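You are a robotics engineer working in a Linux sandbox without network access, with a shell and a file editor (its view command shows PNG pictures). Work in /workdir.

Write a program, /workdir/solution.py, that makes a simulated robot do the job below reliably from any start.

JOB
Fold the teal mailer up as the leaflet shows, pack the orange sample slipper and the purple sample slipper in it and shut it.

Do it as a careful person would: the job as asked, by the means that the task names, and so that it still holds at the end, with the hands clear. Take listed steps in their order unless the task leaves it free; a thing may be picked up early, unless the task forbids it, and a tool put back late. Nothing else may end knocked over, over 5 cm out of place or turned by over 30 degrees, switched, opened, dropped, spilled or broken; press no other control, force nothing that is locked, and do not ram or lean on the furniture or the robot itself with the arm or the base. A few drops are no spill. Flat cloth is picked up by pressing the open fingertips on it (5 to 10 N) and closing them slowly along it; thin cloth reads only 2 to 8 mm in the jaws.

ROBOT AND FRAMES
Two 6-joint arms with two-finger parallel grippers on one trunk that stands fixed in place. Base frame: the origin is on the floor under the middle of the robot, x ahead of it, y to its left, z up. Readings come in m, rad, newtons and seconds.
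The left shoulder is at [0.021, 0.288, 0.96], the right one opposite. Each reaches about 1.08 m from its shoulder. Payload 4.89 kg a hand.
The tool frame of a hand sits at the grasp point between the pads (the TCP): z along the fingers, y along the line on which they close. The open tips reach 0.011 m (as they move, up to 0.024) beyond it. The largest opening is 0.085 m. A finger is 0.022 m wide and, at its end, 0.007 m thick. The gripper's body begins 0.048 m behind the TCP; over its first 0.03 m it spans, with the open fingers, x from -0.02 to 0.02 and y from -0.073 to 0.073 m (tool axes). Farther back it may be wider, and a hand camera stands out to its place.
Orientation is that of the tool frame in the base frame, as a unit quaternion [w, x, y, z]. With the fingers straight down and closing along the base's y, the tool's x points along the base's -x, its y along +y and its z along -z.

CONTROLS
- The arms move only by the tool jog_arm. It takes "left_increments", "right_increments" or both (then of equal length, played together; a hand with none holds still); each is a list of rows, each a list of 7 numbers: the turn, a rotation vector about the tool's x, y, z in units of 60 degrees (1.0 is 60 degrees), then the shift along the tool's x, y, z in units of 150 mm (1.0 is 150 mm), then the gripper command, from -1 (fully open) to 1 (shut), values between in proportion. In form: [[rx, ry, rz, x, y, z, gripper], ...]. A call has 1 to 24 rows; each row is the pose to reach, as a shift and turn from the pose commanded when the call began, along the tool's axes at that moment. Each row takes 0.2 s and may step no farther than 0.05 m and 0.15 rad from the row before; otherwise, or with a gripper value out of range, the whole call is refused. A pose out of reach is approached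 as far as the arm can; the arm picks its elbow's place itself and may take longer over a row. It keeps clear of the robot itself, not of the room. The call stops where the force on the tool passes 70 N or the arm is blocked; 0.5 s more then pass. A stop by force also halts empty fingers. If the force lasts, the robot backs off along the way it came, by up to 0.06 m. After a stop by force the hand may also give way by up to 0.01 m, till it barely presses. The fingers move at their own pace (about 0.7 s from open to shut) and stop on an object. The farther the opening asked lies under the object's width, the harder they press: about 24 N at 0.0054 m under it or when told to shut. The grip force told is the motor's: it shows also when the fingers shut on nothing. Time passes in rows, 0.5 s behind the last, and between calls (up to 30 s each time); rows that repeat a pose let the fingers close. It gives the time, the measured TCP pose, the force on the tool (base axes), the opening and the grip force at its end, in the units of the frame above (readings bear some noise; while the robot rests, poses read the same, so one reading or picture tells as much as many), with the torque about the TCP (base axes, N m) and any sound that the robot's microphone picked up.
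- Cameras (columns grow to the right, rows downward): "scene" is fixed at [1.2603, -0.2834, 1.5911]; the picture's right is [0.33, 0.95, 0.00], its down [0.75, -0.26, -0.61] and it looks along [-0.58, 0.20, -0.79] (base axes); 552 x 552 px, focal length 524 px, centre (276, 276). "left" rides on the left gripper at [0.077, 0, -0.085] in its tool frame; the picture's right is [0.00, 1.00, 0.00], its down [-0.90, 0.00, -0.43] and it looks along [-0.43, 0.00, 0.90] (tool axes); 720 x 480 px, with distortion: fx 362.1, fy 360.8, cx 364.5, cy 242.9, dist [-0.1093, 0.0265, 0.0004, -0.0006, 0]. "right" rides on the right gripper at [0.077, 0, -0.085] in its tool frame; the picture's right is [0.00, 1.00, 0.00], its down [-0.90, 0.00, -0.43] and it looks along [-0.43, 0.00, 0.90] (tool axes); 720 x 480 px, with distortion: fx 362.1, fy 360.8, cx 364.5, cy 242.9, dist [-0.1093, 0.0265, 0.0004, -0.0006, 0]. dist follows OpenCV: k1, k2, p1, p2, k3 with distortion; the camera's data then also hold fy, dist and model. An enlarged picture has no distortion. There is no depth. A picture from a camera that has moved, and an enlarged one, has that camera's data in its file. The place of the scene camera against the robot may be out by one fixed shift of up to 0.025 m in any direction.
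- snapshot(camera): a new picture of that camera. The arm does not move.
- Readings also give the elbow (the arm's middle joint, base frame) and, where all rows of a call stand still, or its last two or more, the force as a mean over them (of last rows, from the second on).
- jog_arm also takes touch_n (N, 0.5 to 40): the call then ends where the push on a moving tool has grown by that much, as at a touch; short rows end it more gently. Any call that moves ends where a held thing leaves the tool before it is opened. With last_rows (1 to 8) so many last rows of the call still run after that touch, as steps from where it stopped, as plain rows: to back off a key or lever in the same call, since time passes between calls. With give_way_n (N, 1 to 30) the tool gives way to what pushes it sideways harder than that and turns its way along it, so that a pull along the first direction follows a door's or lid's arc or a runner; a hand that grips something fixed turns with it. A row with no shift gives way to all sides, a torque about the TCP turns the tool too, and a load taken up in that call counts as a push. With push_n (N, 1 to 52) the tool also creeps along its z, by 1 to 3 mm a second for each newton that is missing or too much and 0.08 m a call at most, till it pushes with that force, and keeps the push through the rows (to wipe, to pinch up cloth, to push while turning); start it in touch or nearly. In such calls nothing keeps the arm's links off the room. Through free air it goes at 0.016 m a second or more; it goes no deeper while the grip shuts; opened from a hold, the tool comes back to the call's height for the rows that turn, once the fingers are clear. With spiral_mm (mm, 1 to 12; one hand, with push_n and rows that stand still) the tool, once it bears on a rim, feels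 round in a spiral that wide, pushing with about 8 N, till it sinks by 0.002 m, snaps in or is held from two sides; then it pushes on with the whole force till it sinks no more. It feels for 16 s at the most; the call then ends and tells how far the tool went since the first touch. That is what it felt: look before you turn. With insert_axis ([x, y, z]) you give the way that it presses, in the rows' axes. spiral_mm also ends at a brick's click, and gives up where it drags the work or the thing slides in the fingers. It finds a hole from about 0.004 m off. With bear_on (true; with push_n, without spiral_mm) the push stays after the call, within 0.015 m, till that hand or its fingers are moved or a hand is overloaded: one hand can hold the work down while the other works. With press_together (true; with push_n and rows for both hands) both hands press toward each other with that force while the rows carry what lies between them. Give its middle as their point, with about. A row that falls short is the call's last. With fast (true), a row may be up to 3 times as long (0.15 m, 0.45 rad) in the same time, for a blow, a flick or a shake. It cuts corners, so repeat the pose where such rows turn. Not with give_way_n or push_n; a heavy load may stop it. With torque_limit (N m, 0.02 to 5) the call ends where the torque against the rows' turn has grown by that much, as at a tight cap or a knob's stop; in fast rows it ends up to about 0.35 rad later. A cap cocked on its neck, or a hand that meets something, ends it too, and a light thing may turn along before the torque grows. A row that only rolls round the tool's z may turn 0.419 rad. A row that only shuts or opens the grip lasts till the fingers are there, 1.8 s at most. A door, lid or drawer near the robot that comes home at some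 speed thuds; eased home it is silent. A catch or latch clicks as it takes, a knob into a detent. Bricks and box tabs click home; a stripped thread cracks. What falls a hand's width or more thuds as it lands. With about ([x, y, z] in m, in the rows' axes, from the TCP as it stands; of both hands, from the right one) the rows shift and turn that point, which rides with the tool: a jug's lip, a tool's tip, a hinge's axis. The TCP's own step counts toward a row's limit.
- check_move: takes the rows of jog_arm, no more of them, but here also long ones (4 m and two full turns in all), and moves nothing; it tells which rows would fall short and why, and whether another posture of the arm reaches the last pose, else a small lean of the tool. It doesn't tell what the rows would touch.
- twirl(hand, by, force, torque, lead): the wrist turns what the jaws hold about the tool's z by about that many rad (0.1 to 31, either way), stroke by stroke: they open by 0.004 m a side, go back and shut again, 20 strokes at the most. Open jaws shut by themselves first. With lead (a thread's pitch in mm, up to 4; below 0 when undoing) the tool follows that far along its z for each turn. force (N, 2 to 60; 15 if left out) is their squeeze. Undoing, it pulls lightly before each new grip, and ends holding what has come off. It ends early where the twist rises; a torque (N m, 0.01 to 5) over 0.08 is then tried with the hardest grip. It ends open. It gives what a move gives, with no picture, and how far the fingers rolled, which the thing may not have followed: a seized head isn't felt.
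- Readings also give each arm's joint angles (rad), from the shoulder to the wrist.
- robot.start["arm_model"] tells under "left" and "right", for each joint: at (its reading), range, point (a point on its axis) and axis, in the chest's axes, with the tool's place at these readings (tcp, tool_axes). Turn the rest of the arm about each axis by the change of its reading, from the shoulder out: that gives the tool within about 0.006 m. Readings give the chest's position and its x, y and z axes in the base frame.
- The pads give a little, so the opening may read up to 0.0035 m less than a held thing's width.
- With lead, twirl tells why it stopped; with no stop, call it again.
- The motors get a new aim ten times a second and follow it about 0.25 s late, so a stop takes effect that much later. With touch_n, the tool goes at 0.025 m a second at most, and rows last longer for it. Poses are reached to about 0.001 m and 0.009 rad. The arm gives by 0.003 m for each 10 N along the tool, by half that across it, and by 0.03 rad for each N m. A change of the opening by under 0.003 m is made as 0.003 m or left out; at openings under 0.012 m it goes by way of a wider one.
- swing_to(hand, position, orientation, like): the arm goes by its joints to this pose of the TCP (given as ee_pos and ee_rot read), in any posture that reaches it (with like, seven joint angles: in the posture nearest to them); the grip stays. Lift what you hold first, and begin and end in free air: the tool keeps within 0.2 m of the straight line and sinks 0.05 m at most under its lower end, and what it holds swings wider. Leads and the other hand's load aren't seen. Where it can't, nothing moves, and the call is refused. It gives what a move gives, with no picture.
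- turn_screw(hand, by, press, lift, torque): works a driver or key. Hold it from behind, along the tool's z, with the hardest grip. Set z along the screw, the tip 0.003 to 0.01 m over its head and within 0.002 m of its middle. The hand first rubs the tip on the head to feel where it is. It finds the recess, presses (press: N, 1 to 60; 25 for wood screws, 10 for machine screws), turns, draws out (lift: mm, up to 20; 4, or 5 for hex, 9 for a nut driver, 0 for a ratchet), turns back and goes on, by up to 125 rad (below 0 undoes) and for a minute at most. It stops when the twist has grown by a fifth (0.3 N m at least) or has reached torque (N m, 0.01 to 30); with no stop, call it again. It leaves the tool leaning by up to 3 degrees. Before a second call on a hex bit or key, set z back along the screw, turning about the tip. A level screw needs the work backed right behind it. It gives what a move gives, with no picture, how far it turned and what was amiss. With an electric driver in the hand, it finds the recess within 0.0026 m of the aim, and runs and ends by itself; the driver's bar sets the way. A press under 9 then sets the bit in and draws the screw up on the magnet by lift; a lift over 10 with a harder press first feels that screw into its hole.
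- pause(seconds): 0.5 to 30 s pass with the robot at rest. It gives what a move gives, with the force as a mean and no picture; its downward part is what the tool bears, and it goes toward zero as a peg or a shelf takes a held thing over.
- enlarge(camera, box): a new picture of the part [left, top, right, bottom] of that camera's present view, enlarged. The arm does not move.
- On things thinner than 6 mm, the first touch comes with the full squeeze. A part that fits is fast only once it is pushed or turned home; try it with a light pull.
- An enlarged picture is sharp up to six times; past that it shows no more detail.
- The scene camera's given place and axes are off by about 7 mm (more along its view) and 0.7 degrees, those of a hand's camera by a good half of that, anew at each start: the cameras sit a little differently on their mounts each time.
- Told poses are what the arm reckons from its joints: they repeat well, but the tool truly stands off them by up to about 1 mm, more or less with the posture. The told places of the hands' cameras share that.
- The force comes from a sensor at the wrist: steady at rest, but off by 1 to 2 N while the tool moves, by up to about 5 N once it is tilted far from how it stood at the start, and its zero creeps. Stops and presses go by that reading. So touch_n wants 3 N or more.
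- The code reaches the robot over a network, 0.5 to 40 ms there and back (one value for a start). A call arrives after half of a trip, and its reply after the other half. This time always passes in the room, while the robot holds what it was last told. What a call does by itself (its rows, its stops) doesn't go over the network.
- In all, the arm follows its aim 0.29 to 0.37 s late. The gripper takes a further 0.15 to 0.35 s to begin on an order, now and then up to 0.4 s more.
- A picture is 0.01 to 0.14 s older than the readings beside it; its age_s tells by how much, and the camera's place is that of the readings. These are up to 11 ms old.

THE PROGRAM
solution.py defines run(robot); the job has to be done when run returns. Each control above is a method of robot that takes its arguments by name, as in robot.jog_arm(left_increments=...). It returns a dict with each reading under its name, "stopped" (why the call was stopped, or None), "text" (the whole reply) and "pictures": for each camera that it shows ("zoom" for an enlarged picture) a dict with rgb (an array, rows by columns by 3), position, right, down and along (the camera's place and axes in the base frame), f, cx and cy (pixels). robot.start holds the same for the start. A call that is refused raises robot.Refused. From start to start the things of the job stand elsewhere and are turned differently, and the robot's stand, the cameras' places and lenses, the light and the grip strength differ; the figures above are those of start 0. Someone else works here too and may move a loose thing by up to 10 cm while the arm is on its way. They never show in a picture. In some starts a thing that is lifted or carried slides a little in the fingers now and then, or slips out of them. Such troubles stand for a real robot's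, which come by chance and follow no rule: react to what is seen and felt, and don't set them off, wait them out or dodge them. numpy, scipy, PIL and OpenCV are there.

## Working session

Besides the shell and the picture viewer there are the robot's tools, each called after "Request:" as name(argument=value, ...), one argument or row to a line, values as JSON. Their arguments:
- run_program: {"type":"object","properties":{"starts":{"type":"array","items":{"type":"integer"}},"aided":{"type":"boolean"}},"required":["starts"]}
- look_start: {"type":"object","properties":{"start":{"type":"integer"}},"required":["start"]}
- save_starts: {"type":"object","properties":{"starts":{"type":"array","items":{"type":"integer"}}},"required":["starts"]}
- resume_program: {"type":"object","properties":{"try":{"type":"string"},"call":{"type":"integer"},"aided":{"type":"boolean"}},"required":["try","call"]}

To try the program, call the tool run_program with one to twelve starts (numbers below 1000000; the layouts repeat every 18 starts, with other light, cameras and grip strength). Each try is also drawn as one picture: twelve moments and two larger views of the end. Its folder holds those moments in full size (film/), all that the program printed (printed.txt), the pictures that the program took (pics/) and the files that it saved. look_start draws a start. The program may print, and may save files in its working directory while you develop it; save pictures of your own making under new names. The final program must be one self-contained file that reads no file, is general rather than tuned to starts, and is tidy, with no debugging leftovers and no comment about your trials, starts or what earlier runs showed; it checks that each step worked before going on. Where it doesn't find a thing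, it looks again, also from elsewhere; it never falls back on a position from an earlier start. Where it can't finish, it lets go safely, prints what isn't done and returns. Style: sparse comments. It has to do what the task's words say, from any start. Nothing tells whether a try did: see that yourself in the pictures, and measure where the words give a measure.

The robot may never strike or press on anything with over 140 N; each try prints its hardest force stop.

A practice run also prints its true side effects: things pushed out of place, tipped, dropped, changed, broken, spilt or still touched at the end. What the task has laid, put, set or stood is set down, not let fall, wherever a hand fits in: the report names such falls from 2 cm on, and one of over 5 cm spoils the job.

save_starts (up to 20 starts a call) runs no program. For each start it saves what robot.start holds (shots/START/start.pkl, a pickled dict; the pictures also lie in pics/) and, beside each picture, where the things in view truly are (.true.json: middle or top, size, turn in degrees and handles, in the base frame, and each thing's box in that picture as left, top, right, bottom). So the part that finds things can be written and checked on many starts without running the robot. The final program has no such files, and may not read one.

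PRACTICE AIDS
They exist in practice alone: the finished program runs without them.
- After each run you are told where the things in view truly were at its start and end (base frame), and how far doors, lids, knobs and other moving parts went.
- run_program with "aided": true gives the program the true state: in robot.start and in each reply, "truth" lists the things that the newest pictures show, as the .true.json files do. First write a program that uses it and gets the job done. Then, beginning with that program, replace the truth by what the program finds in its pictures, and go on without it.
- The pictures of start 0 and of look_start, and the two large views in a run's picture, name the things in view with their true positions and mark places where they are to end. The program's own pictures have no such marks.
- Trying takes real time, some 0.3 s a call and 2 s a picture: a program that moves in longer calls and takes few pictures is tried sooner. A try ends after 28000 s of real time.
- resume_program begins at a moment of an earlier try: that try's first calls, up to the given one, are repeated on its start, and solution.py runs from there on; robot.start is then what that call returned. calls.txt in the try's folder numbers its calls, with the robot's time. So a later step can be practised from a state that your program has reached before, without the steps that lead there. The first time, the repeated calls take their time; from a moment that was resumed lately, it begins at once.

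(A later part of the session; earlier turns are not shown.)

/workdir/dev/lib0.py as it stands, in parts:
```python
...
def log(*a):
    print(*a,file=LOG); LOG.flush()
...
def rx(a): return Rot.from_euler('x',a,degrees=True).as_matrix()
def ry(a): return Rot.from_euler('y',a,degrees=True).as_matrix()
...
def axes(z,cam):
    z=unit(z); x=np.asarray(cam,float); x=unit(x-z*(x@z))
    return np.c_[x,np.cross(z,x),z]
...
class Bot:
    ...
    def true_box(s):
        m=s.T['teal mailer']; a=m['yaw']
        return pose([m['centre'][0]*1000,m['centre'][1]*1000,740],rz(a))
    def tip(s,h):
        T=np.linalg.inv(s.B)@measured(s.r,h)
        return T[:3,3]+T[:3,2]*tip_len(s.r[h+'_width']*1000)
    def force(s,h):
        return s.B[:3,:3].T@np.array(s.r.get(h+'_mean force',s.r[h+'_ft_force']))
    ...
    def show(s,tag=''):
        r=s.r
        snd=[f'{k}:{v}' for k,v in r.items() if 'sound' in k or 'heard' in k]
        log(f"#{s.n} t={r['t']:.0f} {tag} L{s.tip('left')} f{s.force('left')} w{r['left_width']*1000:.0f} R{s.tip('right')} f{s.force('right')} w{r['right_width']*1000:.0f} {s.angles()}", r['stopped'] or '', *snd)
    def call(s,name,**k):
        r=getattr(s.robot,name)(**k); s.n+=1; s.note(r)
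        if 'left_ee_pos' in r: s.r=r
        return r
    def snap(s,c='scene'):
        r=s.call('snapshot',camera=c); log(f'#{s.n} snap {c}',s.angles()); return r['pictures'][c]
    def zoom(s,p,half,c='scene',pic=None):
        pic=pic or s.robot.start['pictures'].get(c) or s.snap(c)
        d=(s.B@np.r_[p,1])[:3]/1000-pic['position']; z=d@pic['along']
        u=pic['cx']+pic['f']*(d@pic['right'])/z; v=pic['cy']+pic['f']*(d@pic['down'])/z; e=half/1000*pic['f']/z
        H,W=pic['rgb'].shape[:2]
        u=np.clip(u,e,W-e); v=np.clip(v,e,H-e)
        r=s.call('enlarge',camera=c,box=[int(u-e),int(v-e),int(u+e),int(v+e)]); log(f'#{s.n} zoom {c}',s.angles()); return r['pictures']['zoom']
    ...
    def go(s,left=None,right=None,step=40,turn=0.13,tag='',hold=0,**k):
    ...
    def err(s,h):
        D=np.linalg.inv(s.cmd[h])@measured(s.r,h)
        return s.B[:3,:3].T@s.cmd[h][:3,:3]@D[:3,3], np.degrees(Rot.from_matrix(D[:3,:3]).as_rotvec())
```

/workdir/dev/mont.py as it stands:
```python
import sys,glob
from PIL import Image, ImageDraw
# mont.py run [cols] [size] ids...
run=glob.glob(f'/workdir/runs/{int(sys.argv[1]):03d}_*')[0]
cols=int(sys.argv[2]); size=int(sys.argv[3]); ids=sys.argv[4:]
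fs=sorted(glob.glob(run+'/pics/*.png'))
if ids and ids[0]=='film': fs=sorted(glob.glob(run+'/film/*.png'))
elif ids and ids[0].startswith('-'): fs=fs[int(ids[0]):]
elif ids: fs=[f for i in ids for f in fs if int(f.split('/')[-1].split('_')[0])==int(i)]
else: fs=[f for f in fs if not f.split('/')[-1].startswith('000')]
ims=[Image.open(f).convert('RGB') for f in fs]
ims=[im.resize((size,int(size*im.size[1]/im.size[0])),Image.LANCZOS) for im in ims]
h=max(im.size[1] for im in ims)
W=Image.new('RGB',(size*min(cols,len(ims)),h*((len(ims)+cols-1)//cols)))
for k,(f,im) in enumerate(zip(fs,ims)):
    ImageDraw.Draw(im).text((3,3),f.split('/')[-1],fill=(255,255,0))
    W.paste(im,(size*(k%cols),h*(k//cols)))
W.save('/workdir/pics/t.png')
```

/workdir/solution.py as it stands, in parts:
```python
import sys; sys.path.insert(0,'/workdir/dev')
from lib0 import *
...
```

View /workdir/pics/t.png

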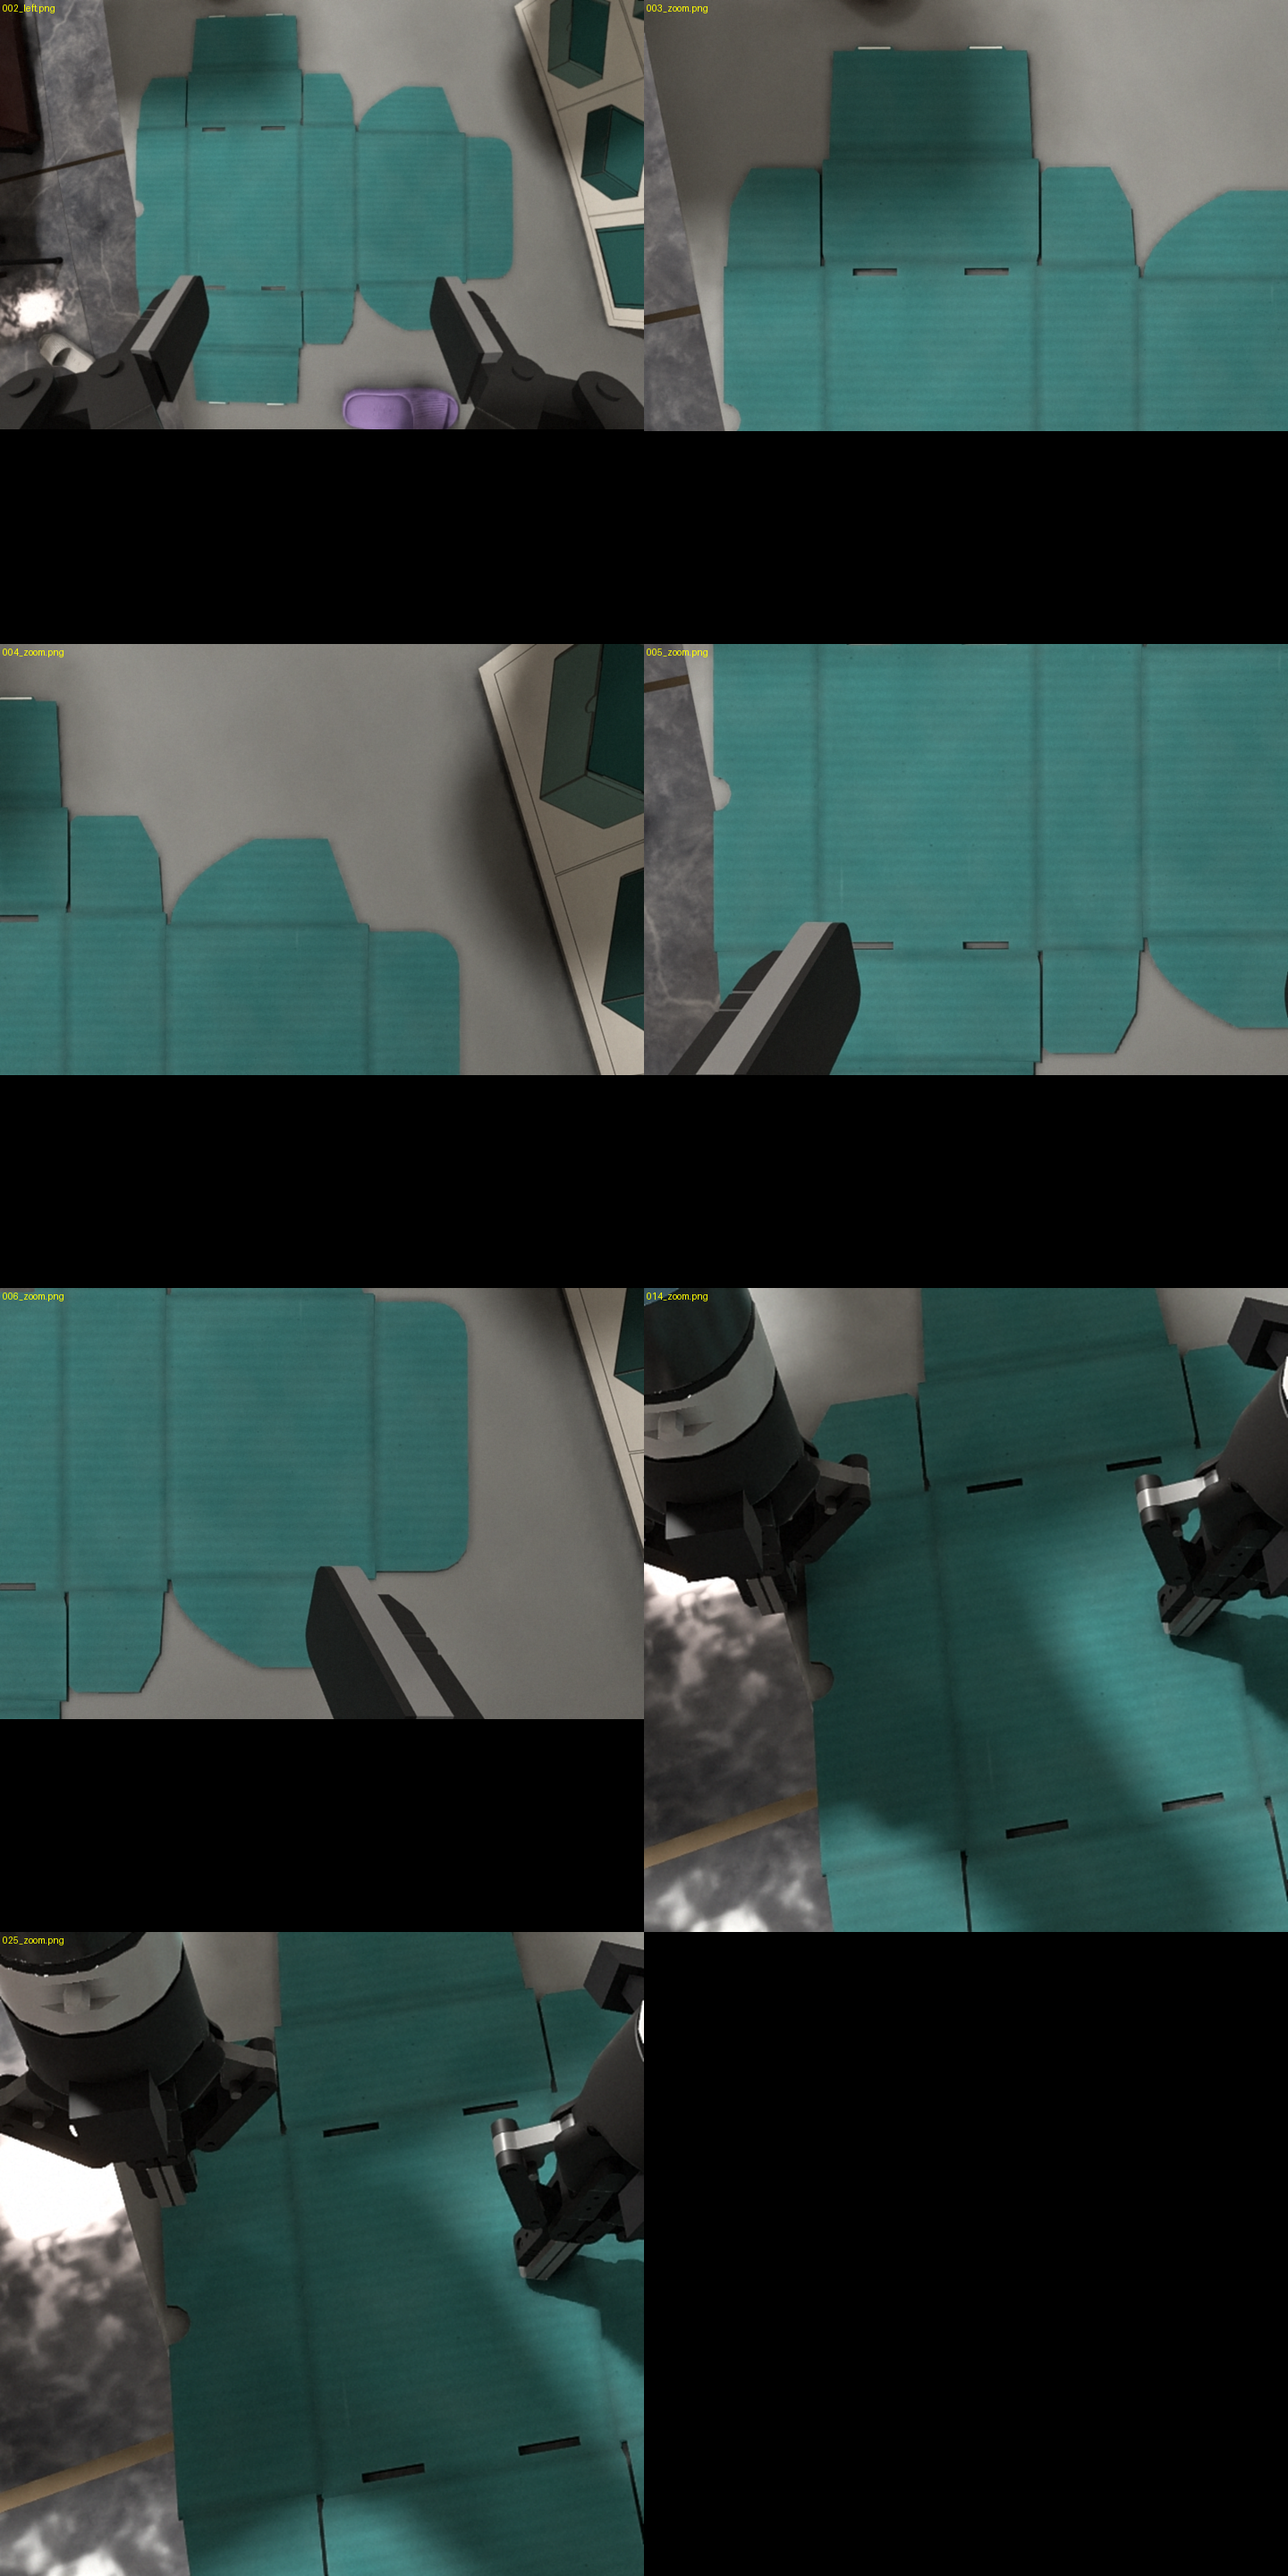

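```bash
cd /workdir; cut -c1-150 runs/003_start4/calls.txt | sed -n 6,18p; cat > dev/vis0.py <<'EOF'
import numpy as np, json, cv2
def load(p):
    d=json.load(open(p+'.json')); d={k:(np.array(v) if isinstance(v,list) else v) for k,v in d.items()}
    d['rgb']=cv2.imread(p+'.png')[:,:,::-1].copy(); return d
def project(pic,P):
    d=np.asarray(P)/1000-pic['position']; z=d@pic['along']
    x=(d@pic['right'])/z; y=(d@pic['down'])/z
    if 'dist' in pic:
        k1,k2,p1,p2,k3=pic['dist']; r=x*x+y*y; g=1+r*(k1+r*(k2+r*k3))
        x,y=x*g+2*p1*x*y+p2*(r+2*x*x),y*g+p1*(r+2*y*y)+2*p2*x*y
    return np.stack([pic['cx']+pic['f']*x,pic['cy']+pic.get('fy',pic['f'])*y],-1)
def ortho(pic,B,xr,yr,z,s):
    X,Y=np.meshgrid(np.arange(xr[0],xr[1],1/s),np.arange(yr[1],yr[0],-1/s))
    P=np.stack([X,Y,X*0+z],-1)@B[:3,:3].T+B[:3,3]
    uv=(project(pic,P)-0.5).astype(np.float32)
    return cv2.remap(pic['rgb'],uv[...,0],uv[...,1],cv2.INTER_CUBIC)
EOF
python3 - <<'EOF'
import sys; sys.path.insert(0,'/workdir/dev')
from vis0 import *
a=np.radians(-4.4);B=np.eye(4);B[:2,:2]=[[np.cos(a),-np.sin(a)],[np.sin(a),np.cos(a)]];B[:3,3]=[698,18,740]
s=3
xr=(-250,30);yr=(-145,335)
A=ortho(load('runs/003_start4/pics/003_zoom'),B,xr,yr,3,s);C=ortho(load('runs/003_start4/pics/004_zoom'),B,xr,yr,3,s)
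n=(335-140)*s; A[:n]=C[:n]
A=np.clip(A*1.5,0,255).astype(np.uint8)[:,:,::-1].copy()
for x in range(-240,30,20):
    for y in range(-140,335,20):
        u,v=(x-xr[0])*s,(yr[1]-y)*s; cv2.drawMarker(A,(u,v),(0,0,255),cv2.MARKER_CROSS,5)
        if y==-140: cv2.putText(A,str(x),(u-15,v+12),0,0.35,(0,0,0))
        if x==-240: cv2.putText(A,str(y),(0,v-4),0,0.35,(0,0,0))
cv2.imwrite('pics/t.png',A)
EOF
```

```text
6 2.5 s enlarge
7 5.1 s jog_arm
8 8.2 s jog_arm
9 9.4 s jog_arm
10 12.3 s jog_arm
11 13.4 s pause
12 13.4 s enlarge
13 16.6 s jog_arm
14 17.6 s pause
15 19.1 s jog_arm
16 20.8 s jog_arm
17 22.5 s jog_arm
18 24.1 s jog_arm
```

View /workdir/pics/t.png

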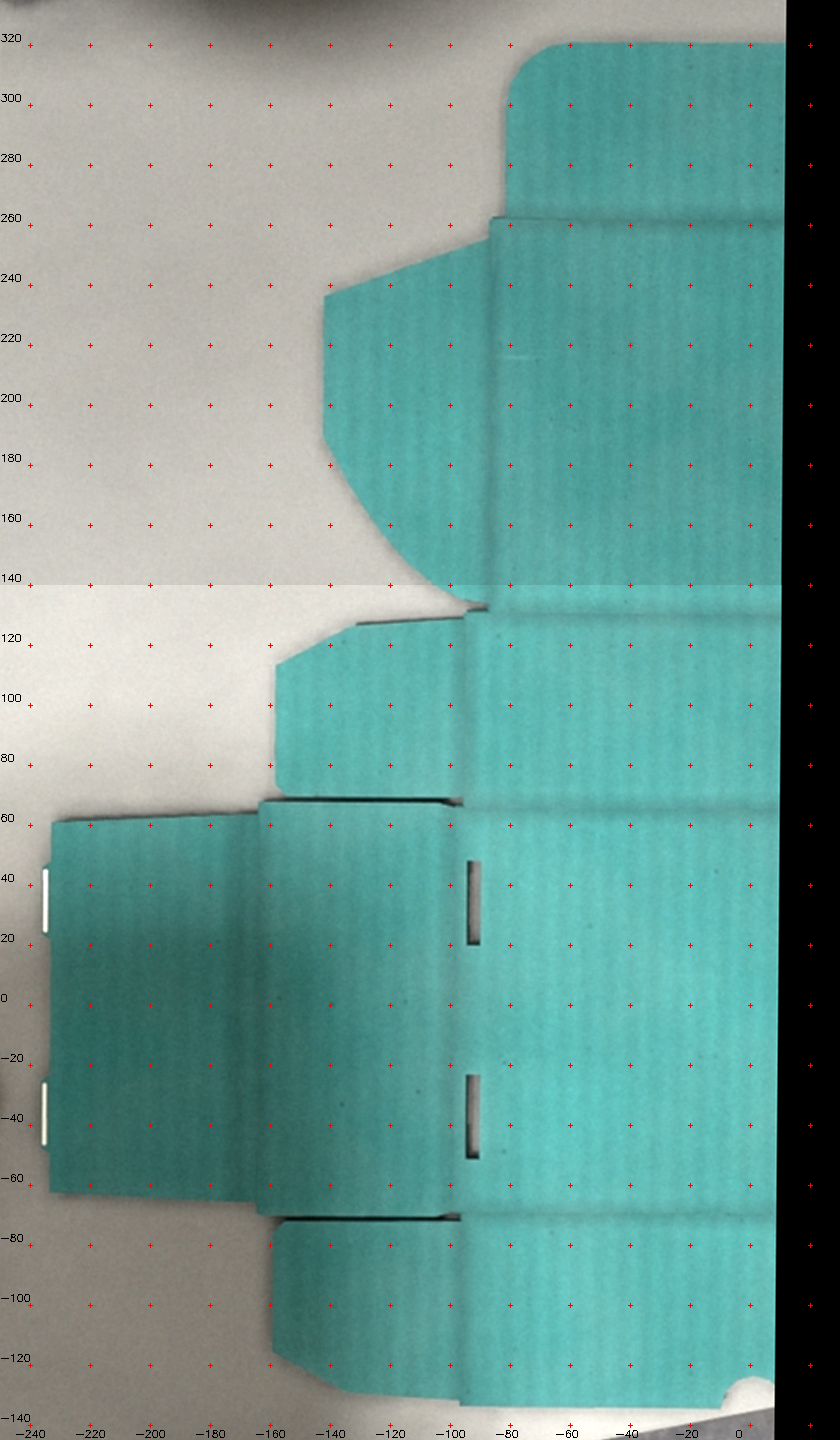

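```bash
cd /workdir
sed -i 's/, r\[.stopped.\] or .., \*snd)/, ("STOP "+r["stopped"][8:70]) if r["stopped"] else "", *snd)/; s/for p in (.t:.,/for p in ("stopped in","t:",/' dev/lib0.py
cat > solution.py <<'EOF'
import sys; sys.path.insert(0,'/workdir/dev')
from lib0 import *
def run(robot):
    b=Bot(robot); b.B=b.true_box(); P=b.P
    D=axes([0,0,-1],[-1,0,0])
    RL=rx(-30)@D
    b.go(left=[P([0,40,120],RL,0),P([0,40,12],RL,0)],right=[P([-50,-145,100],D,0),P([-50,-145,8],D,0)])
    b.go(right=P([-50,-145,-6],D,0),touch_n=4,step=2,tag='table')
    z0=b.tip('right')[2]
    b.go(right=P([-50,-145,z0+1.2],D,0),hold=2)
    b.go(left=P([0,40,-6],RL,0),touch_n=8,step=2,tag='hold')
    p=b.tip('left')
    for d in (1,2,3):
        b.go(left=P(p-[0,0,d],RL,0),hold=2,tag=f'press{d}')
    b.go(right=P([-50,-130,z0+1.2],D,0),touch_n=3,step=1,tag='edge')
    p=b.tip('right')
    for d in (1,):
        b.go(right=P(p+[0,d,0],D,0),hold=2,tag=f'push{d}')
    L=64.7
    for a in (3,6,10,15,20,30,45,60,75,90):
        t=np.radians(a)
        b.go(right=P(p+[0,L*(1-np.cos(t))+1-1.5*np.sin(t),L*np.sin(t)*0.85],D,0),step=2,hold=2,tag=f'lift{a}')
    b.go(right=P([-50,-130,55],D,0),hold=2,tag='rel')
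    b.call('pause',seconds=10); b.show()
    b.zoom([0,-60,20],150)
    for y in (-60,-45,-30):
        b.go(right=[P([-50,-140,42],D,0)],step=10)
        b.go(right=[P([-50,y,42],D,0)],step=5,hold=2,tag=f'over{y}')
        b.go(right=P([-50,-140,42],D,0),step=10,hold=2,tag='rel')
        b.call('pause',seconds=5); b.show()
    b.zoom([0,-60,20],150)
EOF
```

```text
(no output)
```

Request:
run_program(
  starts=[4],
  aided=true,
)

```text
start 4: the program ran to its end; ended at 94 s after 36 calls; force stops 0; side effects: gift box is still touched; picture: runs/004_start4/film.png
truly, at the start (base frame, m): teal mailer middle [0.698, 0.018, 0.741], turned -5.0 degrees; orange sample slipper middle [0.366, -0.021, 0.761], turned -50.0 degrees; teal mailer inside top [0.698, 0.022, 0.743], turned -5.0 degrees; purple sample slipper middle [0.955, 0.184, 0.761], turned -9.0 degrees; teal mailer left lid wing middle [0.6, 0.226, 0.741], turned to 0.0 degrees (shut 90.0, open 0.0); teal mailer lid middle [0.713, 0.215, 0.741], turned to -0.0 degrees (shut 90.0, open 0.0); teal mailer left back ear middle [0.578, 0.126, 0.741], turned to 0.0 degrees (shut 90.0, open 0.0); teal mailer tuck flap middle [0.721, 0.31, 0.741], turned to -0.0 degrees (shut 90.0, open 0.0); teal mailer back wall middle [0.706, 0.117, 0.741], turned to -0.0 degrees (shut 90.0, open 0.0); mailer leaflet middle [0.656, 0.509, 0.873], turned 12.0 degrees; teal mailer left front ear middle [0.562, -0.071, 0.741], turned to -0.0 degrees (shut 90.0, open 0.0); teal mailer right lid wing middle [0.827, 0.208, 0.741], turned to 0.0 degrees (shut 90.0, open 0.0); teal mailer left outer wall middle [0.565, 0.028, 0.741], turned to 0.0 degrees (shut 90.0, open 0.0); teal mailer left wall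 top middle [0.529, 0.031, 0.741], turned to 0.0 degrees (shut 90.0, open 0.0); teal mailer front wall middle [0.69, -0.082, 0.741], turned to 0.0 degrees (shut 90.0, open 0.0); teal mailer left inner wall middle [0.494, 0.034, 0.741], turned to 0.0 degrees (shut 90.0, open 0.0)
truly, at the end (base frame, m): teal mailer middle [0.698, 0.018, 0.741], turned -5.0 degrees; orange sample slipper middle [0.366, -0.021, 0.761], turned -50.0 degrees; teal mailer inside top [0.698, 0.022, 0.743], turned -5.0 degrees; purple sample slipper middle [0.955, 0.184, 0.761], turned -9.0 degrees; teal mailer back wall middle [0.706, 0.118, 0.741], turned to -0.0 degrees (shut 90.0, open 0.0); teal mailer front wall middle [0.69, -0.082, 0.741], turned to -0.0 degrees (shut 90.0, open 0.0); teal mailer left front ear middle [0.562, -0.071, 0.741], turned to -0.0 degrees (shut 90.0, open 0.0); teal mailer right back ear middle [0.833, 0.106, 0.741], turned to 0.0 degrees (shut 90.0, open 0.0); teal mailer left back ear middle [0.578, 0.126, 0.741], turned to 0.0 degrees (shut 90.0, open 0.0); teal mailer right outer wall middle [0.831, 0.007, 0.741], turned to -0.0 degrees (shut 90.0, open 0.0); teal mailer left outer wall middle [0.565, 0.028, 0.741], turned to -0.0 degrees (shut 90.0, open 0.0); teal mailer lid middle [0.713, 0.216, 0.741], turned to 0.0 degrees (shut 90.0, open 0.0); teal mailer right wall top middle [0.867, 0.004, 0.741], turned to -0.0 degrees (shut 90.0, open 0.0); teal mailer left wall top middle [0.529, 0.031, 0.741], turned to -0.0 degrees (shut 90.0, open 0.0); teal mailer right lid wing middle [0.827, 0.208, 0.741], turned to 0.0 degrees (shut 90.0, open 0.0); teal mailer left lid wing middle [0.6, 0.226, 0.741], turned to 0.0 degrees (shut 90.0, open 0.0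)
truly, parts that move: teal mailer left lid wing turns from 90 (shut) to 0 (open) degrees: 0 at the start, 0 to 0 on the way, 0 at the end; teal mailer lid turns from 90 (shut) to 0 (open) degrees: -0 at the start, -0 to -0 on the way, 0 at the end; teal mailer left back ear turns from 90 (shut) to 0 (open) degrees: 0 at the start, 0 to 0 on the way, 0 at the end; teal mailer tuck flap turns from 90 (shut) to 0 (open) degrees: -0 at the start, -0 to -0 on the way, -0 at the end; teal mailer back wall turns from 90 (shut) to 0 (open) degrees: -0 at the start, -0 to -0 on the way, -0 at the end; teal mailer left front ear turns from 90 (shut) to 0 (open) degrees: -0 at the start, -0 to -0 on the way, -0 at the end; teal mailer right lid wing turns from 90 (shut) to 0 (open) degrees: 0 at the start, 0 to 0 on the way, 0 at the end; teal mailer left outer wall turns from 90 (shut) to 0 (open) degrees: 0 at the start, 0 to 0 on the way, -0 at the end
```

```bash
cd /workdir; cat $(ls -d runs/* | tail -1)/log.txt
```

```text
#1 t=3  L[-0.3 40.2 12.4] f[ 2.1 -0.5  0.1] w0 R[ -49.6 -144.5    7.8] f[ 0.1 -0.2  0.2] w0  | box [ 0. -0.  1.] yaw -5.0 tilt 0 
#2 t=5 table L[-0.1 40.1 12.5] f[ 1.7 -0.9  0. ] w0 R[ -49.8 -144.5   -0.3] f[ 0.8 -0.   0.4] w0  | box [ 0. -0.  1.] yaw -5.0 tilt 0 STOP in row 7 (right hand): the force on the tool changed by as muc
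#3 t=6  L[-0.1 40.1 12.5] f[ 1.7 -0.6  0. ] w0 R[ -49.9 -144.4    0.7] f[-0.1 -0.1 -0.2] w0  | box [ 0. -0.  1.] yaw -5.0 tilt 0 
#4 t=8 hold L[ 0.2 40.3  4.5] f[ 2.  -0.7  1.3] w0 R[ -49.9 -144.5    0.7] f[-0.2 -0.  -0.3] w0  | box [ 0. -0.  1.] yaw -5.0 tilt 0 STOP in row 8 (left hand): the force on the tool changed by as much
#5 t=9 press1 L[ 0.3 40.2  4.2] f[ 1.  -0.6  4.1] w0 R[ -49.9 -144.5    0.7] f[-0.2 -0.1 -0.1] w0  | box [ 0. -0.  1.] yaw -5.0 tilt 0 
#6 t=11 press2 L[ 0.3 40.3  4.2] f[ 0.8 -0.6  4.7] w0 R[ -49.9 -144.5    0.7] f[-0.2 -0.1 -0. ] w0  | box [ 0. -0.  1.] yaw -5.0 tilt 0 
#7 t=12 press3 L[ 0.3 40.3  4. ] f[ 0.3 -0.5  6.6] w0 R[ -50.  -144.5    0.8] f[-0.2 -0.1 -0.1] w0  | box [ 0. -0.  1.] yaw -5.0 tilt 0 
#8 t=14 edge L[ 0.4 40.4  4.5] f[ 2.3 -0.7  1.6] w0 R[ -49.5 -136.9    2.5] f[0.8 1.  2.2] w0  | box [ 0. -0.  2.] yaw -5.0 tilt 0 STOP in row 9 (right hand): the force on the tool changed by as muc
#9 t=16 push1 L[ 0.4 40.4  4.6] f[ 2.  -0.9  1.2] w0 R[ -49.6 -136.9    2.3] f[-0.6 -0.9  3.8] w0  | box [ 0. -0.  2.] yaw -5.0 tilt 0 
#10 t=17 lift3 L[ 0.4 40.4  4.5] f[ 1.6 -0.9  1.4] w0 R[ -49.5 -137.1    3.2] f[ 0.  -0.2 -0.7] w0  | box [ 0. -0.  2.] yaw -5.0 tilt 0 
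#11 t=19 lift6 L[ 0.4 40.4  4.5] f[ 1.7 -0.9  1.4] w0 R[ -49.7 -137.     6.2] f[-0.  -0.3 -0.5] w0  | box [ 0. -0.  1.] yaw -5.0 tilt 0 
#12 t=20 lift10 L[ 0.4 40.4  4.5] f[ 1.6 -0.8  1.4] w0 R[ -49.9 -136.2   10.7] f[-0.2 -0.5 -0.6] w0  | box [ 0. -0.  1.] yaw -5.0 tilt 0 
#13 t=22 lift15 L[ 0.4 40.4  4.5] f[ 1.6 -0.9  1.4] w0 R[ -49.6 -135.    15.4] f[ 0.3 -0.1 -0.6] w0  | box [ 0. -0.  1.] yaw -5.0 tilt 0 
#14 t=24 lift20 L[ 0.4 40.4  4.5] f[ 1.6 -0.7  1.3] w0 R[ -49.4 -133.6   19.2] f[ 0.2 -0.4 -0.5] w0  | box [ 0. -0.  1.] yaw -5.0 tilt 0 
#15 t=26 lift30 L[ 0.4 40.4  4.5] f[ 1.5 -0.7  1.4] w0 R[ -49.7 -128.9   28.4] f[-0.  -0.3 -0.8] w0  | box [ 0. -0.  1.] yaw -5.0 tilt 0 
#16 t=28 lift45 L[ 0.4 40.4  4.5] f[ 1.5 -0.7  1.4] w0 R[ -50.2 -118.8   39.6] f[-0.  -0.5 -0.4] w0  | box [ 0. -0.  1.] yaw -5.0 tilt 0 
#17 t=31 lift60 L[ 0.4 40.4  4.5] f[ 1.5 -0.6  1.4] w0 R[ -50.2 -105.7   48.1] f[-0.  -0.4 -0.6] w0  | box [ 0. -0.  1.] yaw -5.0 tilt 0 
#18 t=34 lift75 L[ 0.4 40.4  4.5] f[ 1.5 -0.6  1.4] w0 R[-49.2 -90.3  53.8] f[-0.1 -0.5 -0.2] w0  | box [ 0. -0.  1.] yaw -5.0 tilt 0 
#19 t=37 lift90 L[ 0.4 40.4  4.5] f[ 1.4 -0.7  1.3] w0 R[-49.4 -73.8  55.4] f[ 0.3 -0.3 -0.2] w0  | box [ 0. -0.  1.] yaw -5.0 tilt 0 
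#20 t=38 rel L[ 0.2 40.6  4.5] f[ 1.  -0.2  1.4] w0 R[ -50.4 -130.7   53.3] f[ 0.2 -0.2 -0.2] w0  | box [ 0. -0.  1.] yaw -5.0 tilt 0 
#21 t=49  L[ 0.2 40.6  4.6] f[1.  0.3 1.3] w0 R[ -50.4 -130.5   53.2] f[ 0.3  0.1 -0.2] w0  | box [ 0. -0.  1.] yaw -5.0 tilt 0 
#22 zoom scene  | box [ 0. -0.  1.] yaw -5.0 tilt 0
#23 t=50  L[ 0.2 40.6  4.5] f[ 0.9 -0.1  1.8] w0 R[ -50.2 -140.6   40.6] f[-0.2 -0.2 -0.2] w0  | box [ 0. -0.  1.] yaw -5.0 tilt 0 
#24 t=54 over-60 L[ 0.2 40.6  4.6] f[ 1.1 -0.1  1.3] w0 R[-50.1 -61.1  40. ] f[ 0.1 -0.6 -0.2] w0  | box [ 0. -0.  1.] yaw -5.0 tilt 0 
#25 t=57 rel L[ 0.2 40.6  4.6] f[ 1.  -0.2  1.3] w0 R[ -50.3 -140.7   40.5] f[-0.1 -0.2 -0.3] w0  | box [ 0. -0.  1.] yaw -5.0 tilt 0 
#26 t=63  L[ 0.3 40.5  4.6] f[1.  0.  1.3] w0 R[ -50.3 -140.6   40.4] f[ 0.   0.  -0.3] w0  | box [ 0. -0.  1.] yaw -5.0 tilt 0 
#27 t=64  L[ 0.3 40.5  4.6] f[1.  0.  1.3] w0 R[ -50.3 -140.6   40.4] f[ 0.   0.  -0.3] w0  | box [ 0. -0.  1.] yaw -5.0 tilt 0 
#28 t=69 over-45 L[ 0.3 40.5  4.5] f[ 1.2 -0.3  1.3] w0 R[-50.  -45.5  40.1] f[-0.1 -0.6 -0.5] w0  | box [ 0. -0.  1.] yaw -5.0 tilt 0 
#29 t=72 rel L[ 0.3 40.5  4.6] f[ 1.1 -0.3  1.3] w0 R[ -50.1 -141.1   40.4] f[ 0.  -0.1 -0.4] w0  | box [ 0. -0.  1.] yaw -5.0 tilt 0 
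#30 t=77  L[ 0.3 40.5  4.5] f[ 1.2 -0.3  1.3] w0 R[ -50.2 -141.    40.4] f[ 0.1  0.1 -0.4] w0  | box [ 0. -0.  1.] yaw -5.0 tilt 0 
#31 t=78  L[ 0.3 40.5  4.5] f[ 1.2 -0.3  1.3] w0 R[ -50.2 -141.    40.4] f[ 0.1  0.1 -0.4] w0  | box [ 0. -0.  1.] yaw -5.0 tilt 0 
#32 t=84 over-30 L[ 0.3 40.5  4.5] f[ 1.2 -0.3  1.2] w0 R[-50.2 -30.9  40.4] f[ 0.4 -1.1 -0.5] w0  | box [ 0. -0.  1.] yaw -5.0 tilt 0 
#33 t=85 over-30 L[ 0.3 40.5  4.5] f[ 1.1 -0.2  1.3] w0 R[-50.2 -30.9  40.4] f[ 0.2 -0.5 -0.3] w0  | box [ 0. -0.  1.] yaw -5.0 tilt 0 
#34 t=88 rel L[ 0.3 40.5  4.6] f[ 1.1 -0.4  1.3] w0 R[ -50.5 -140.3   40.4] f[-0.1  0.2 -0.4] w0  | box [ 0. -0.  1.] yaw -5.0 tilt 0 
#35 t=94  L[ 0.3 40.5  4.5] f[ 1.1 -0.5  1.3] w0 R[ -50.3 -140.3   40.5] f[-0.1  0.5 -0.5] w0  | box [ 0. -0.  1.] yaw -5.0 tilt 0 
#36 zoom scene  | box [ 0. -0.  1.] yaw -5.0 tilt 0
```

```bash
cd /workdir; cat > solution.py <<'EOF'
import sys; sys.path.insert(0,'/workdir/dev')
from lib0 import *
def run(robot):
    b=Bot(robot); b.B=b.true_box(); P=b.P
    D=axes([0,0,-1],[-1,0,0])
    b.show=lambda tag='':None
    x,y=-230,170
    b.go(left=P([x,y,150],D,0))
    for w,tilts in ((0,[(0,0),(-5,0),(-10,0),(-20,0),(-30,0),(-45,0),(-60,0),(10,0),(30,0),(0,10),(0,20),(0,30),(0,45),(0,-20)]),(85,[(0,0),(-5,0),(-10,0),(-20,0),(-30,0)])):
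        for a,c in tilts:
            R=rx(a)@ry(c)@D
            h=(w/2+8)*abs(np.sin(np.radians(a)))+11*abs(np.sin(np.radians(c)))
            b.go(left=[P([x,y,h+25],R,w),P([x,y,h+4],R,w)],hold=1)
            f0=b.force('left')
            b.go(left=P([x,y,h-12],R,w),touch_n=4,step=1)
            p=b.tip('left'); f1=b.force('left')-f0
            b.go(left=P(p-[0,0,3],R,w),hold=2)
            log(w,a,c,'z %.2f'%p[2],f1,'pressed z %.2f'%b.tip('left')[2],b.force('left')-f0,b.r['left_width'],b.err('left'))
            b.go(left=P([x,y,h+25],R,w))
    b.go(left=P([x,y,150],D,20),right=P([x-10,y-130,120],axes([0,0.5,-0.6],[0,-1,0]),85))
    b.snap('left');b.call('enlarge',camera='left',box=[280,270,450,390])
    b.snap('right')
EOF
```

```text
(no output)
```

Request:
run_program(
  starts=[4],
  aided=true,
)

```text
start 4: the program ran to its end; ended at 124 s after 82 calls; force stops 0; side effects: none; picture: runs/005_start4/film.png
truly, at the start (base frame, m): teal mailer middle [0.698, 0.018, 0.741], turned -5.0 degrees; orange sample slipper middle [0.366, -0.021, 0.761], turned -50.0 degrees; teal mailer inside top [0.698, 0.022, 0.743], turned -5.0 degrees; purple sample slipper middle [0.955, 0.184, 0.761], turned -9.0 degrees; teal mailer left lid wing middle [0.6, 0.226, 0.741], turned to 0.0 degrees (shut 90.0, open 0.0); teal mailer lid middle [0.713, 0.215, 0.741], turned to -0.0 degrees (shut 90.0, open 0.0); teal mailer left back ear middle [0.578, 0.126, 0.741], turned to 0.0 degrees (shut 90.0, open 0.0); teal mailer tuck flap middle [0.721, 0.31, 0.741], turned to -0.0 degrees (shut 90.0, open 0.0); teal mailer back wall middle [0.706, 0.117, 0.741], turned to -0.0 degrees (shut 90.0, open 0.0); mailer leaflet middle [0.656, 0.509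, 0.873], turned 12.0 degrees; teal mailer left front ear middle [0.562, -0.071, 0.741], turned to -0.0 degrees (shut 90.0, open 0.0); teal mailer right lid wing middle [0.827, 0.208, 0.741], turned to 0.0 degrees (shut 90.0, open 0.0); teal mailer left outer wall middle [0.565, 0.028, 0.741], turned to 0.0 degrees (shut 90.0, open 0.0); teal mailer left wall top middle [0.529, 0.031, 0.741], turned to 0.0 degrees (shut 90.0, open 0.0); teal mailer front wall middle [0.69, -0.082, 0.741], turned to 0.0 degrees (shut 90.0, open 0.0); teal mailer left inner wall middle [0.494, 0.034, 0.741], turned to 0.0 degrees (shut 90.0, open 0.0)
truly, at the end (base frame, m): teal mailer middle [0.698, 0.018, 0.741], turned -5.0 degrees; orange sample slipper middle [0.366, -0.021, 0.761], turned -50.0 degrees; teal mailer inside top [0.698, 0.022, 0.743], turned -5.0 degrees; purple sample slipper middle [0.955, 0.184, 0.761], turned -9.0 degrees; teal mailer left inner wall middle [0.494, 0.034, 0.741], turned to 0.0 degrees (shut 90.0, open 0.0); teal mailer left wall top middle [0.529, 0.031, 0.741], turned to 0.0 degrees (shut 90.0, open 0.0); teal mailer left outer wall middle [0.565, 0.028, 0.741], turned to 0.0 degrees (shut 90.0, open 0.0); teal mailer left back ear middle [0.578, 0.126, 0.741], turned to 0.0 degrees (shut 90.0, open 0.0); teal mailer left lid wing middle [0.6, 0.226, 0.741], turned to 0.0 degrees (shut 90.0, open 0.0); teal mailer left front ear middle [0.562, -0.071, 0.741], turned to -0.0 degrees (shut 90.0, open 0.0); teal mailer back wall middle [0.706, 0.117, 0.741], turned to -0.0 degrees (shut 90.0, open 0.0); teal mailer lid middle [0.713, 0.215, 0.741], turned to -0.0 degrees (shut 90.0, open 0.0); teal mailer front wall middle [0.69, -0.082, 0.741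], turned to 0.0 degrees (shut 90.0, open 0.0); teal mailer tuck flap middle [0.721, 0.31, 0.741], turned to -0.0 degrees (shut 90.0, open 0.0); mailer leaflet middle [0.657, 0.533, 0.873], turned 8.0 degrees; teal mailer right lid wing middle [0.827, 0.208, 0.741], turned to 0.0 degrees (shut 90.0, open 0.0)
truly, parts that move: teal mailer left lid wing turns from 90 (shut) to 0 (open) degrees: 0 at the start, 0 to 0 on the way, 0 at the end; teal mailer lid turns from 90 (shut) to 0 (open) degrees: -0 at the start, -0 to -0 on the way, -0 at the end; teal mailer left back ear turns from 90 (shut) to 0 (open) degrees: 0 at the start, 0 to 0 on the way, 0 at the end; teal mailer tuck flap turns from 90 (shut) to 0 (open) degrees: -0 at the start, -0 to -0 on the way, -0 at the end; teal mailer back wall turns from 90 (shut) to 0 (open) degrees: -0 at the start, -0 to -0 on the way, -0 at the end; teal mailer left front ear turns from 90 (shut) to 0 (open) degrees: -0 at the start, -0 to -0 on the way, -0 at the end; teal mailer right lid wing turns from 90 (shut) to 0 (open) degrees: 0 at the start, 0 to 0 on the way, 0 at the end; teal mailer left outer wall turns from 90 (shut) to 0 (open) degrees: 0 at the start, 0 to 0 on the way, 0 at the end
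```

```bash
cd /workdir; cat $(ls -d runs/* | tail -1)/log.txt; python3 dev/mont.py 5 2 600 -2
```

```text
0 0 0 z -0.52 [-0.3  0.1  0.4] pressed z -0.52 [-1.9  0.5  7.7] 0.0 (array([0., 0., 3.]), array([-0. , -0. ,  0.3]))
0 -5 0 z -0.03 [-0.1 -0.3 -0.4] pressed z -0.11 [-2.   0.6  7.9] 0.0 (array([0. , 0.1, 2.9]), array([ 0.3, -0. , -0.1]))
0 -10 0 z 0.25 [ 1.   0.5 -0.1] pressed z 0.26 [-0.7  1.   7.4] 0.0 (array([-0.1, -0. ,  3. ]), array([ 0.1, -0.1, -0.2]))
0 -20 0 z 0.95 [ 0.7 -0.1 -0.1] pressed z 0.97 [-1.  -0.1  8. ] 0.0 (array([0., 0., 3.]), array([ 0.2, -0.1, -0.1]))
0 -30 0 z 1.74 [0.1 0.1 0. ] pressed z 1.67 [-1.6 -0.8  8.6] 0.0 (array([0. , 0. , 2.9]), array([0.2, 0. , 0.3]))
0 -45 0 z 2.96 [-0.2  0.5  0.7] pressed z 2.98 [-2.7 -0.7 10.4] 0.0 (array([0.1, 0.1, 2.9]), array([ 0.3,  0.1, -0.1]))
     ['the left wrist leant on something, up to 18 N', 'stops so far: 1']
     ['the left wrist leant on something, up to 9 N', 'stops so far: 1']
     ['the left wrist leant on something, up to 11 N', 'stops so far: 1']
     ['the left wrist leant on something, up to 4 N', 'stops so far: 1']
0 -60 0 z 7.95 [0.4 0.3 1.5] pressed z 7.49 [ 1.6 -3.3 12.2] 0.0 (array([ 0.3, -0.4,  3. ]), array([-1.4, -0.1, -0.1]))
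     ['stops so far: 1']
     ['stops so far: 1']
     ['stops so far: 1']
     ['stops so far: 1']
0 10 0 z 0.33 [0.5 0.1 0.1] pressed z 0.37 [-1.2  0.7  7.8] 0.0 (array([ 0. , -0.1,  3. ]), array([-0.2, -0.1,  0.1]))
     ['stops so far: 1']
     ['stops so far: 1']
     ['stops so far: 1']
     ['stops so far: 1']
0 30 0 z 1.64 [ 0.6  0.4 -0.1] pressed z 1.56 [-1.4  1.7  8. ] 0.0 (array([-0. , -0. ,  2.9]), array([-0.2, -0.1,  0.1]))
     ['stops so far: 1']
     ['stops so far: 1']
     ['stops so far: 1']
     ['stops so far: 1']
0 0 10 z 1.54 [0.  0.  0.4] pressed z 1.44 [-2.3  0.5  8.7] 0.0 (array([-0.1,  0.1,  2.9]), array([ 0.2, -0.1, -0. ]))
     ['stops so far: 1']
     ['stops so far: 1']
     ['stops so far: 1']
     ['stops so far: 1']
0 0 20 z 3.55 [ 0.4 -1.2  0.8] pressed z 3.45 [-1.8 -0.7  8.6] 0.0 (array([ 0.1, -0. ,  2.9]), array([-0. ,  0.1, -0.1]))
     ['stops so far: 1']
     ['stops so far: 1']
     ['stops so far: 1']
     ['stops so far: 1']
0 0 30 z 5.04 [0.1 0.3 0. ] pressed z 5.04 [-1.8  0.6  8.6] 0.0 (array([0. , 0.1, 3. ]), array([ 0.2,  0. , -0.1]))
     ['stops so far: 1']
     ['stops so far: 1']
     ['stops so far: 1']
     ['stops so far: 1']
0 0 45 z 7.37 [ 0.3 -0.3  0.3] pressed z 7.44 [-0.7 -0.1  9. ] 0.0 (array([0.1, 0. , 3. ]), array([ 0.1,  0.2, -0.1]))
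     ['stops so far: 1']
     ['stops so far: 1']
     ['stops so far: 1']
     ['stops so far: 1']
0 0 -20 z 3.25 [ 0.4 -0.3  0.8] pressed z 3.27 [-0.9  0.   8.1] 0.0 (array([-0.1,  0.1,  3. ]), array([ 0. , -0.2, -0.1]))
     ['stops so far: 1']
     ['stops so far: 1']
     ['stops so far: 1']
     ['stops so far: 1']
85 0 0 z -0.30 [-0.4 -0.5  1. ] pressed z -0.37 [-2.  -0.8  7.3] 0.0855 (array([ 0.1, -0.2,  2.7]), array([-0.1,  0. ,  0.2]))
     ['stops so far: 1']
     ['stops so far: 1']
     ['stops so far: 1']
     ['stops so far: 1']
85 -5 0 z 3.64 [-0.1 -0.4  1. ] pressed z 3.36 [-1.2  1.7  8.1] 0.0855 (array([0. , 0.3, 2.5]), array([-0.5, -0.1, -0.1]))
     ['stops so far: 1']
     ['stops so far: 1']
     ['stops so far: 1']
     ['stops so far: 1']
85 -10 0 z 7.98 [ 0.5 -1.5  1.3] pressed z 6.88 [-0.1  0.7  5.3] 0.0855 (array([-0.1,  0.6,  1.7]), array([-0.5, -0.2,  0.1]))
     ['stops so far: 1']
     ['stops so far: 1']
     ['stops so far: 1']
     ['stops so far: 1']
85 -20 0 z 15.77 [-0.3  0.7  1.1] pressed z 14.60 [-1.1  2.8  4.4] 0.0861 (array([-0.2,  1.2,  1.4]), array([-0.4,  0.1, -0. ]))
     ['stops so far: 1']
     ['stops so far: 1']
     ['stops so far: 1']
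     ['stops so far: 1']
85 -30 0 z 22.87 [0.1 0.7 2. ] pressed z 21.43 [-0.4  3.1  4.2] 0.0864 (array([0.1, 1.1, 1. ]), array([ 0. , -0.1,  0. ]))
     ['stops so far: 1']
     ['stops so far: 1']
#80 snap left  | box [ 0. -0.  1.] yaw -5.0 tilt 0
#82 snap right  | box [ 0. -0.  1.] yaw -5.0 tilt 0
```

View /workdir/pics/t.png

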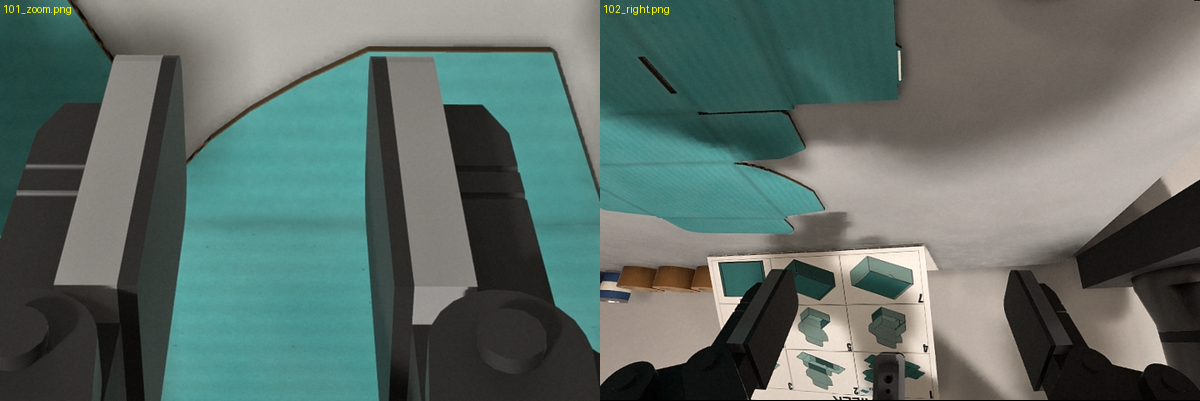

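```bash
cd /workdir
sed -i 's/("stopped in",/("stopped in","stops so far",/' dev/lib0.py
cat > solution.py <<'EOF'
import sys; sys.path.insert(0,'/workdir/dev')
from lib0 import *
def run(robot):
    b=Bot(robot); b.B=b.true_box(); P=b.P
    D0=axes([0,0,-1],[-1,0,0]); D=axes([0,0,-1],[0,-1,0])
    RL=rx(-30)@D0
    b.go(left=[P([0,50,120],RL,0),P([0,50,12],RL,0)],right=[P([-50,-149,100],D,0),P([-50,-149,8],D,0)])
    b.go(left=P([0,50,0],RL,0),right=P([-50,-149,-0.8],D,0),step=3,hold=2)
    p=np.array([-50,-143.3,-0.8])
    for d in (-1,0,1,2):
        b.go(right=P(p+[0,d,0],D,0),hold=2,step=3,tag=f'push{d}')
    L=64.7
    for a in (3,6,10,15,20,30,45,60,75,90):
        t=np.radians(a)
        b.go(right=P(p+[0,L*(1-np.cos(t))+2-1.5*np.sin(t),L*np.sin(t)*0.85],D,0),step=4,hold=2,tag=f'lift{a}')
    b.go(right=P([-50,-140,55],D,0),hold=2,tag='rel')
    b.call('pause',seconds=10); b.show()
    b.zoom([0,-60,20],150)
    for y in (-60,-45,-30):
        b.go(right=[P([-50,-145,42],D,0)],step=10)
        b.go(right=[P([-50,y,42],D,0)],step=6,hold=2,tag=f'over{y}')
        b.go(right=P([-50,-145,42],D,0),step=10,hold=2,tag='rel')
        b.call('pause',seconds=5); b.show()
    b.zoom([0,-60,20],150)
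EOF
```

```text
(no output)
```

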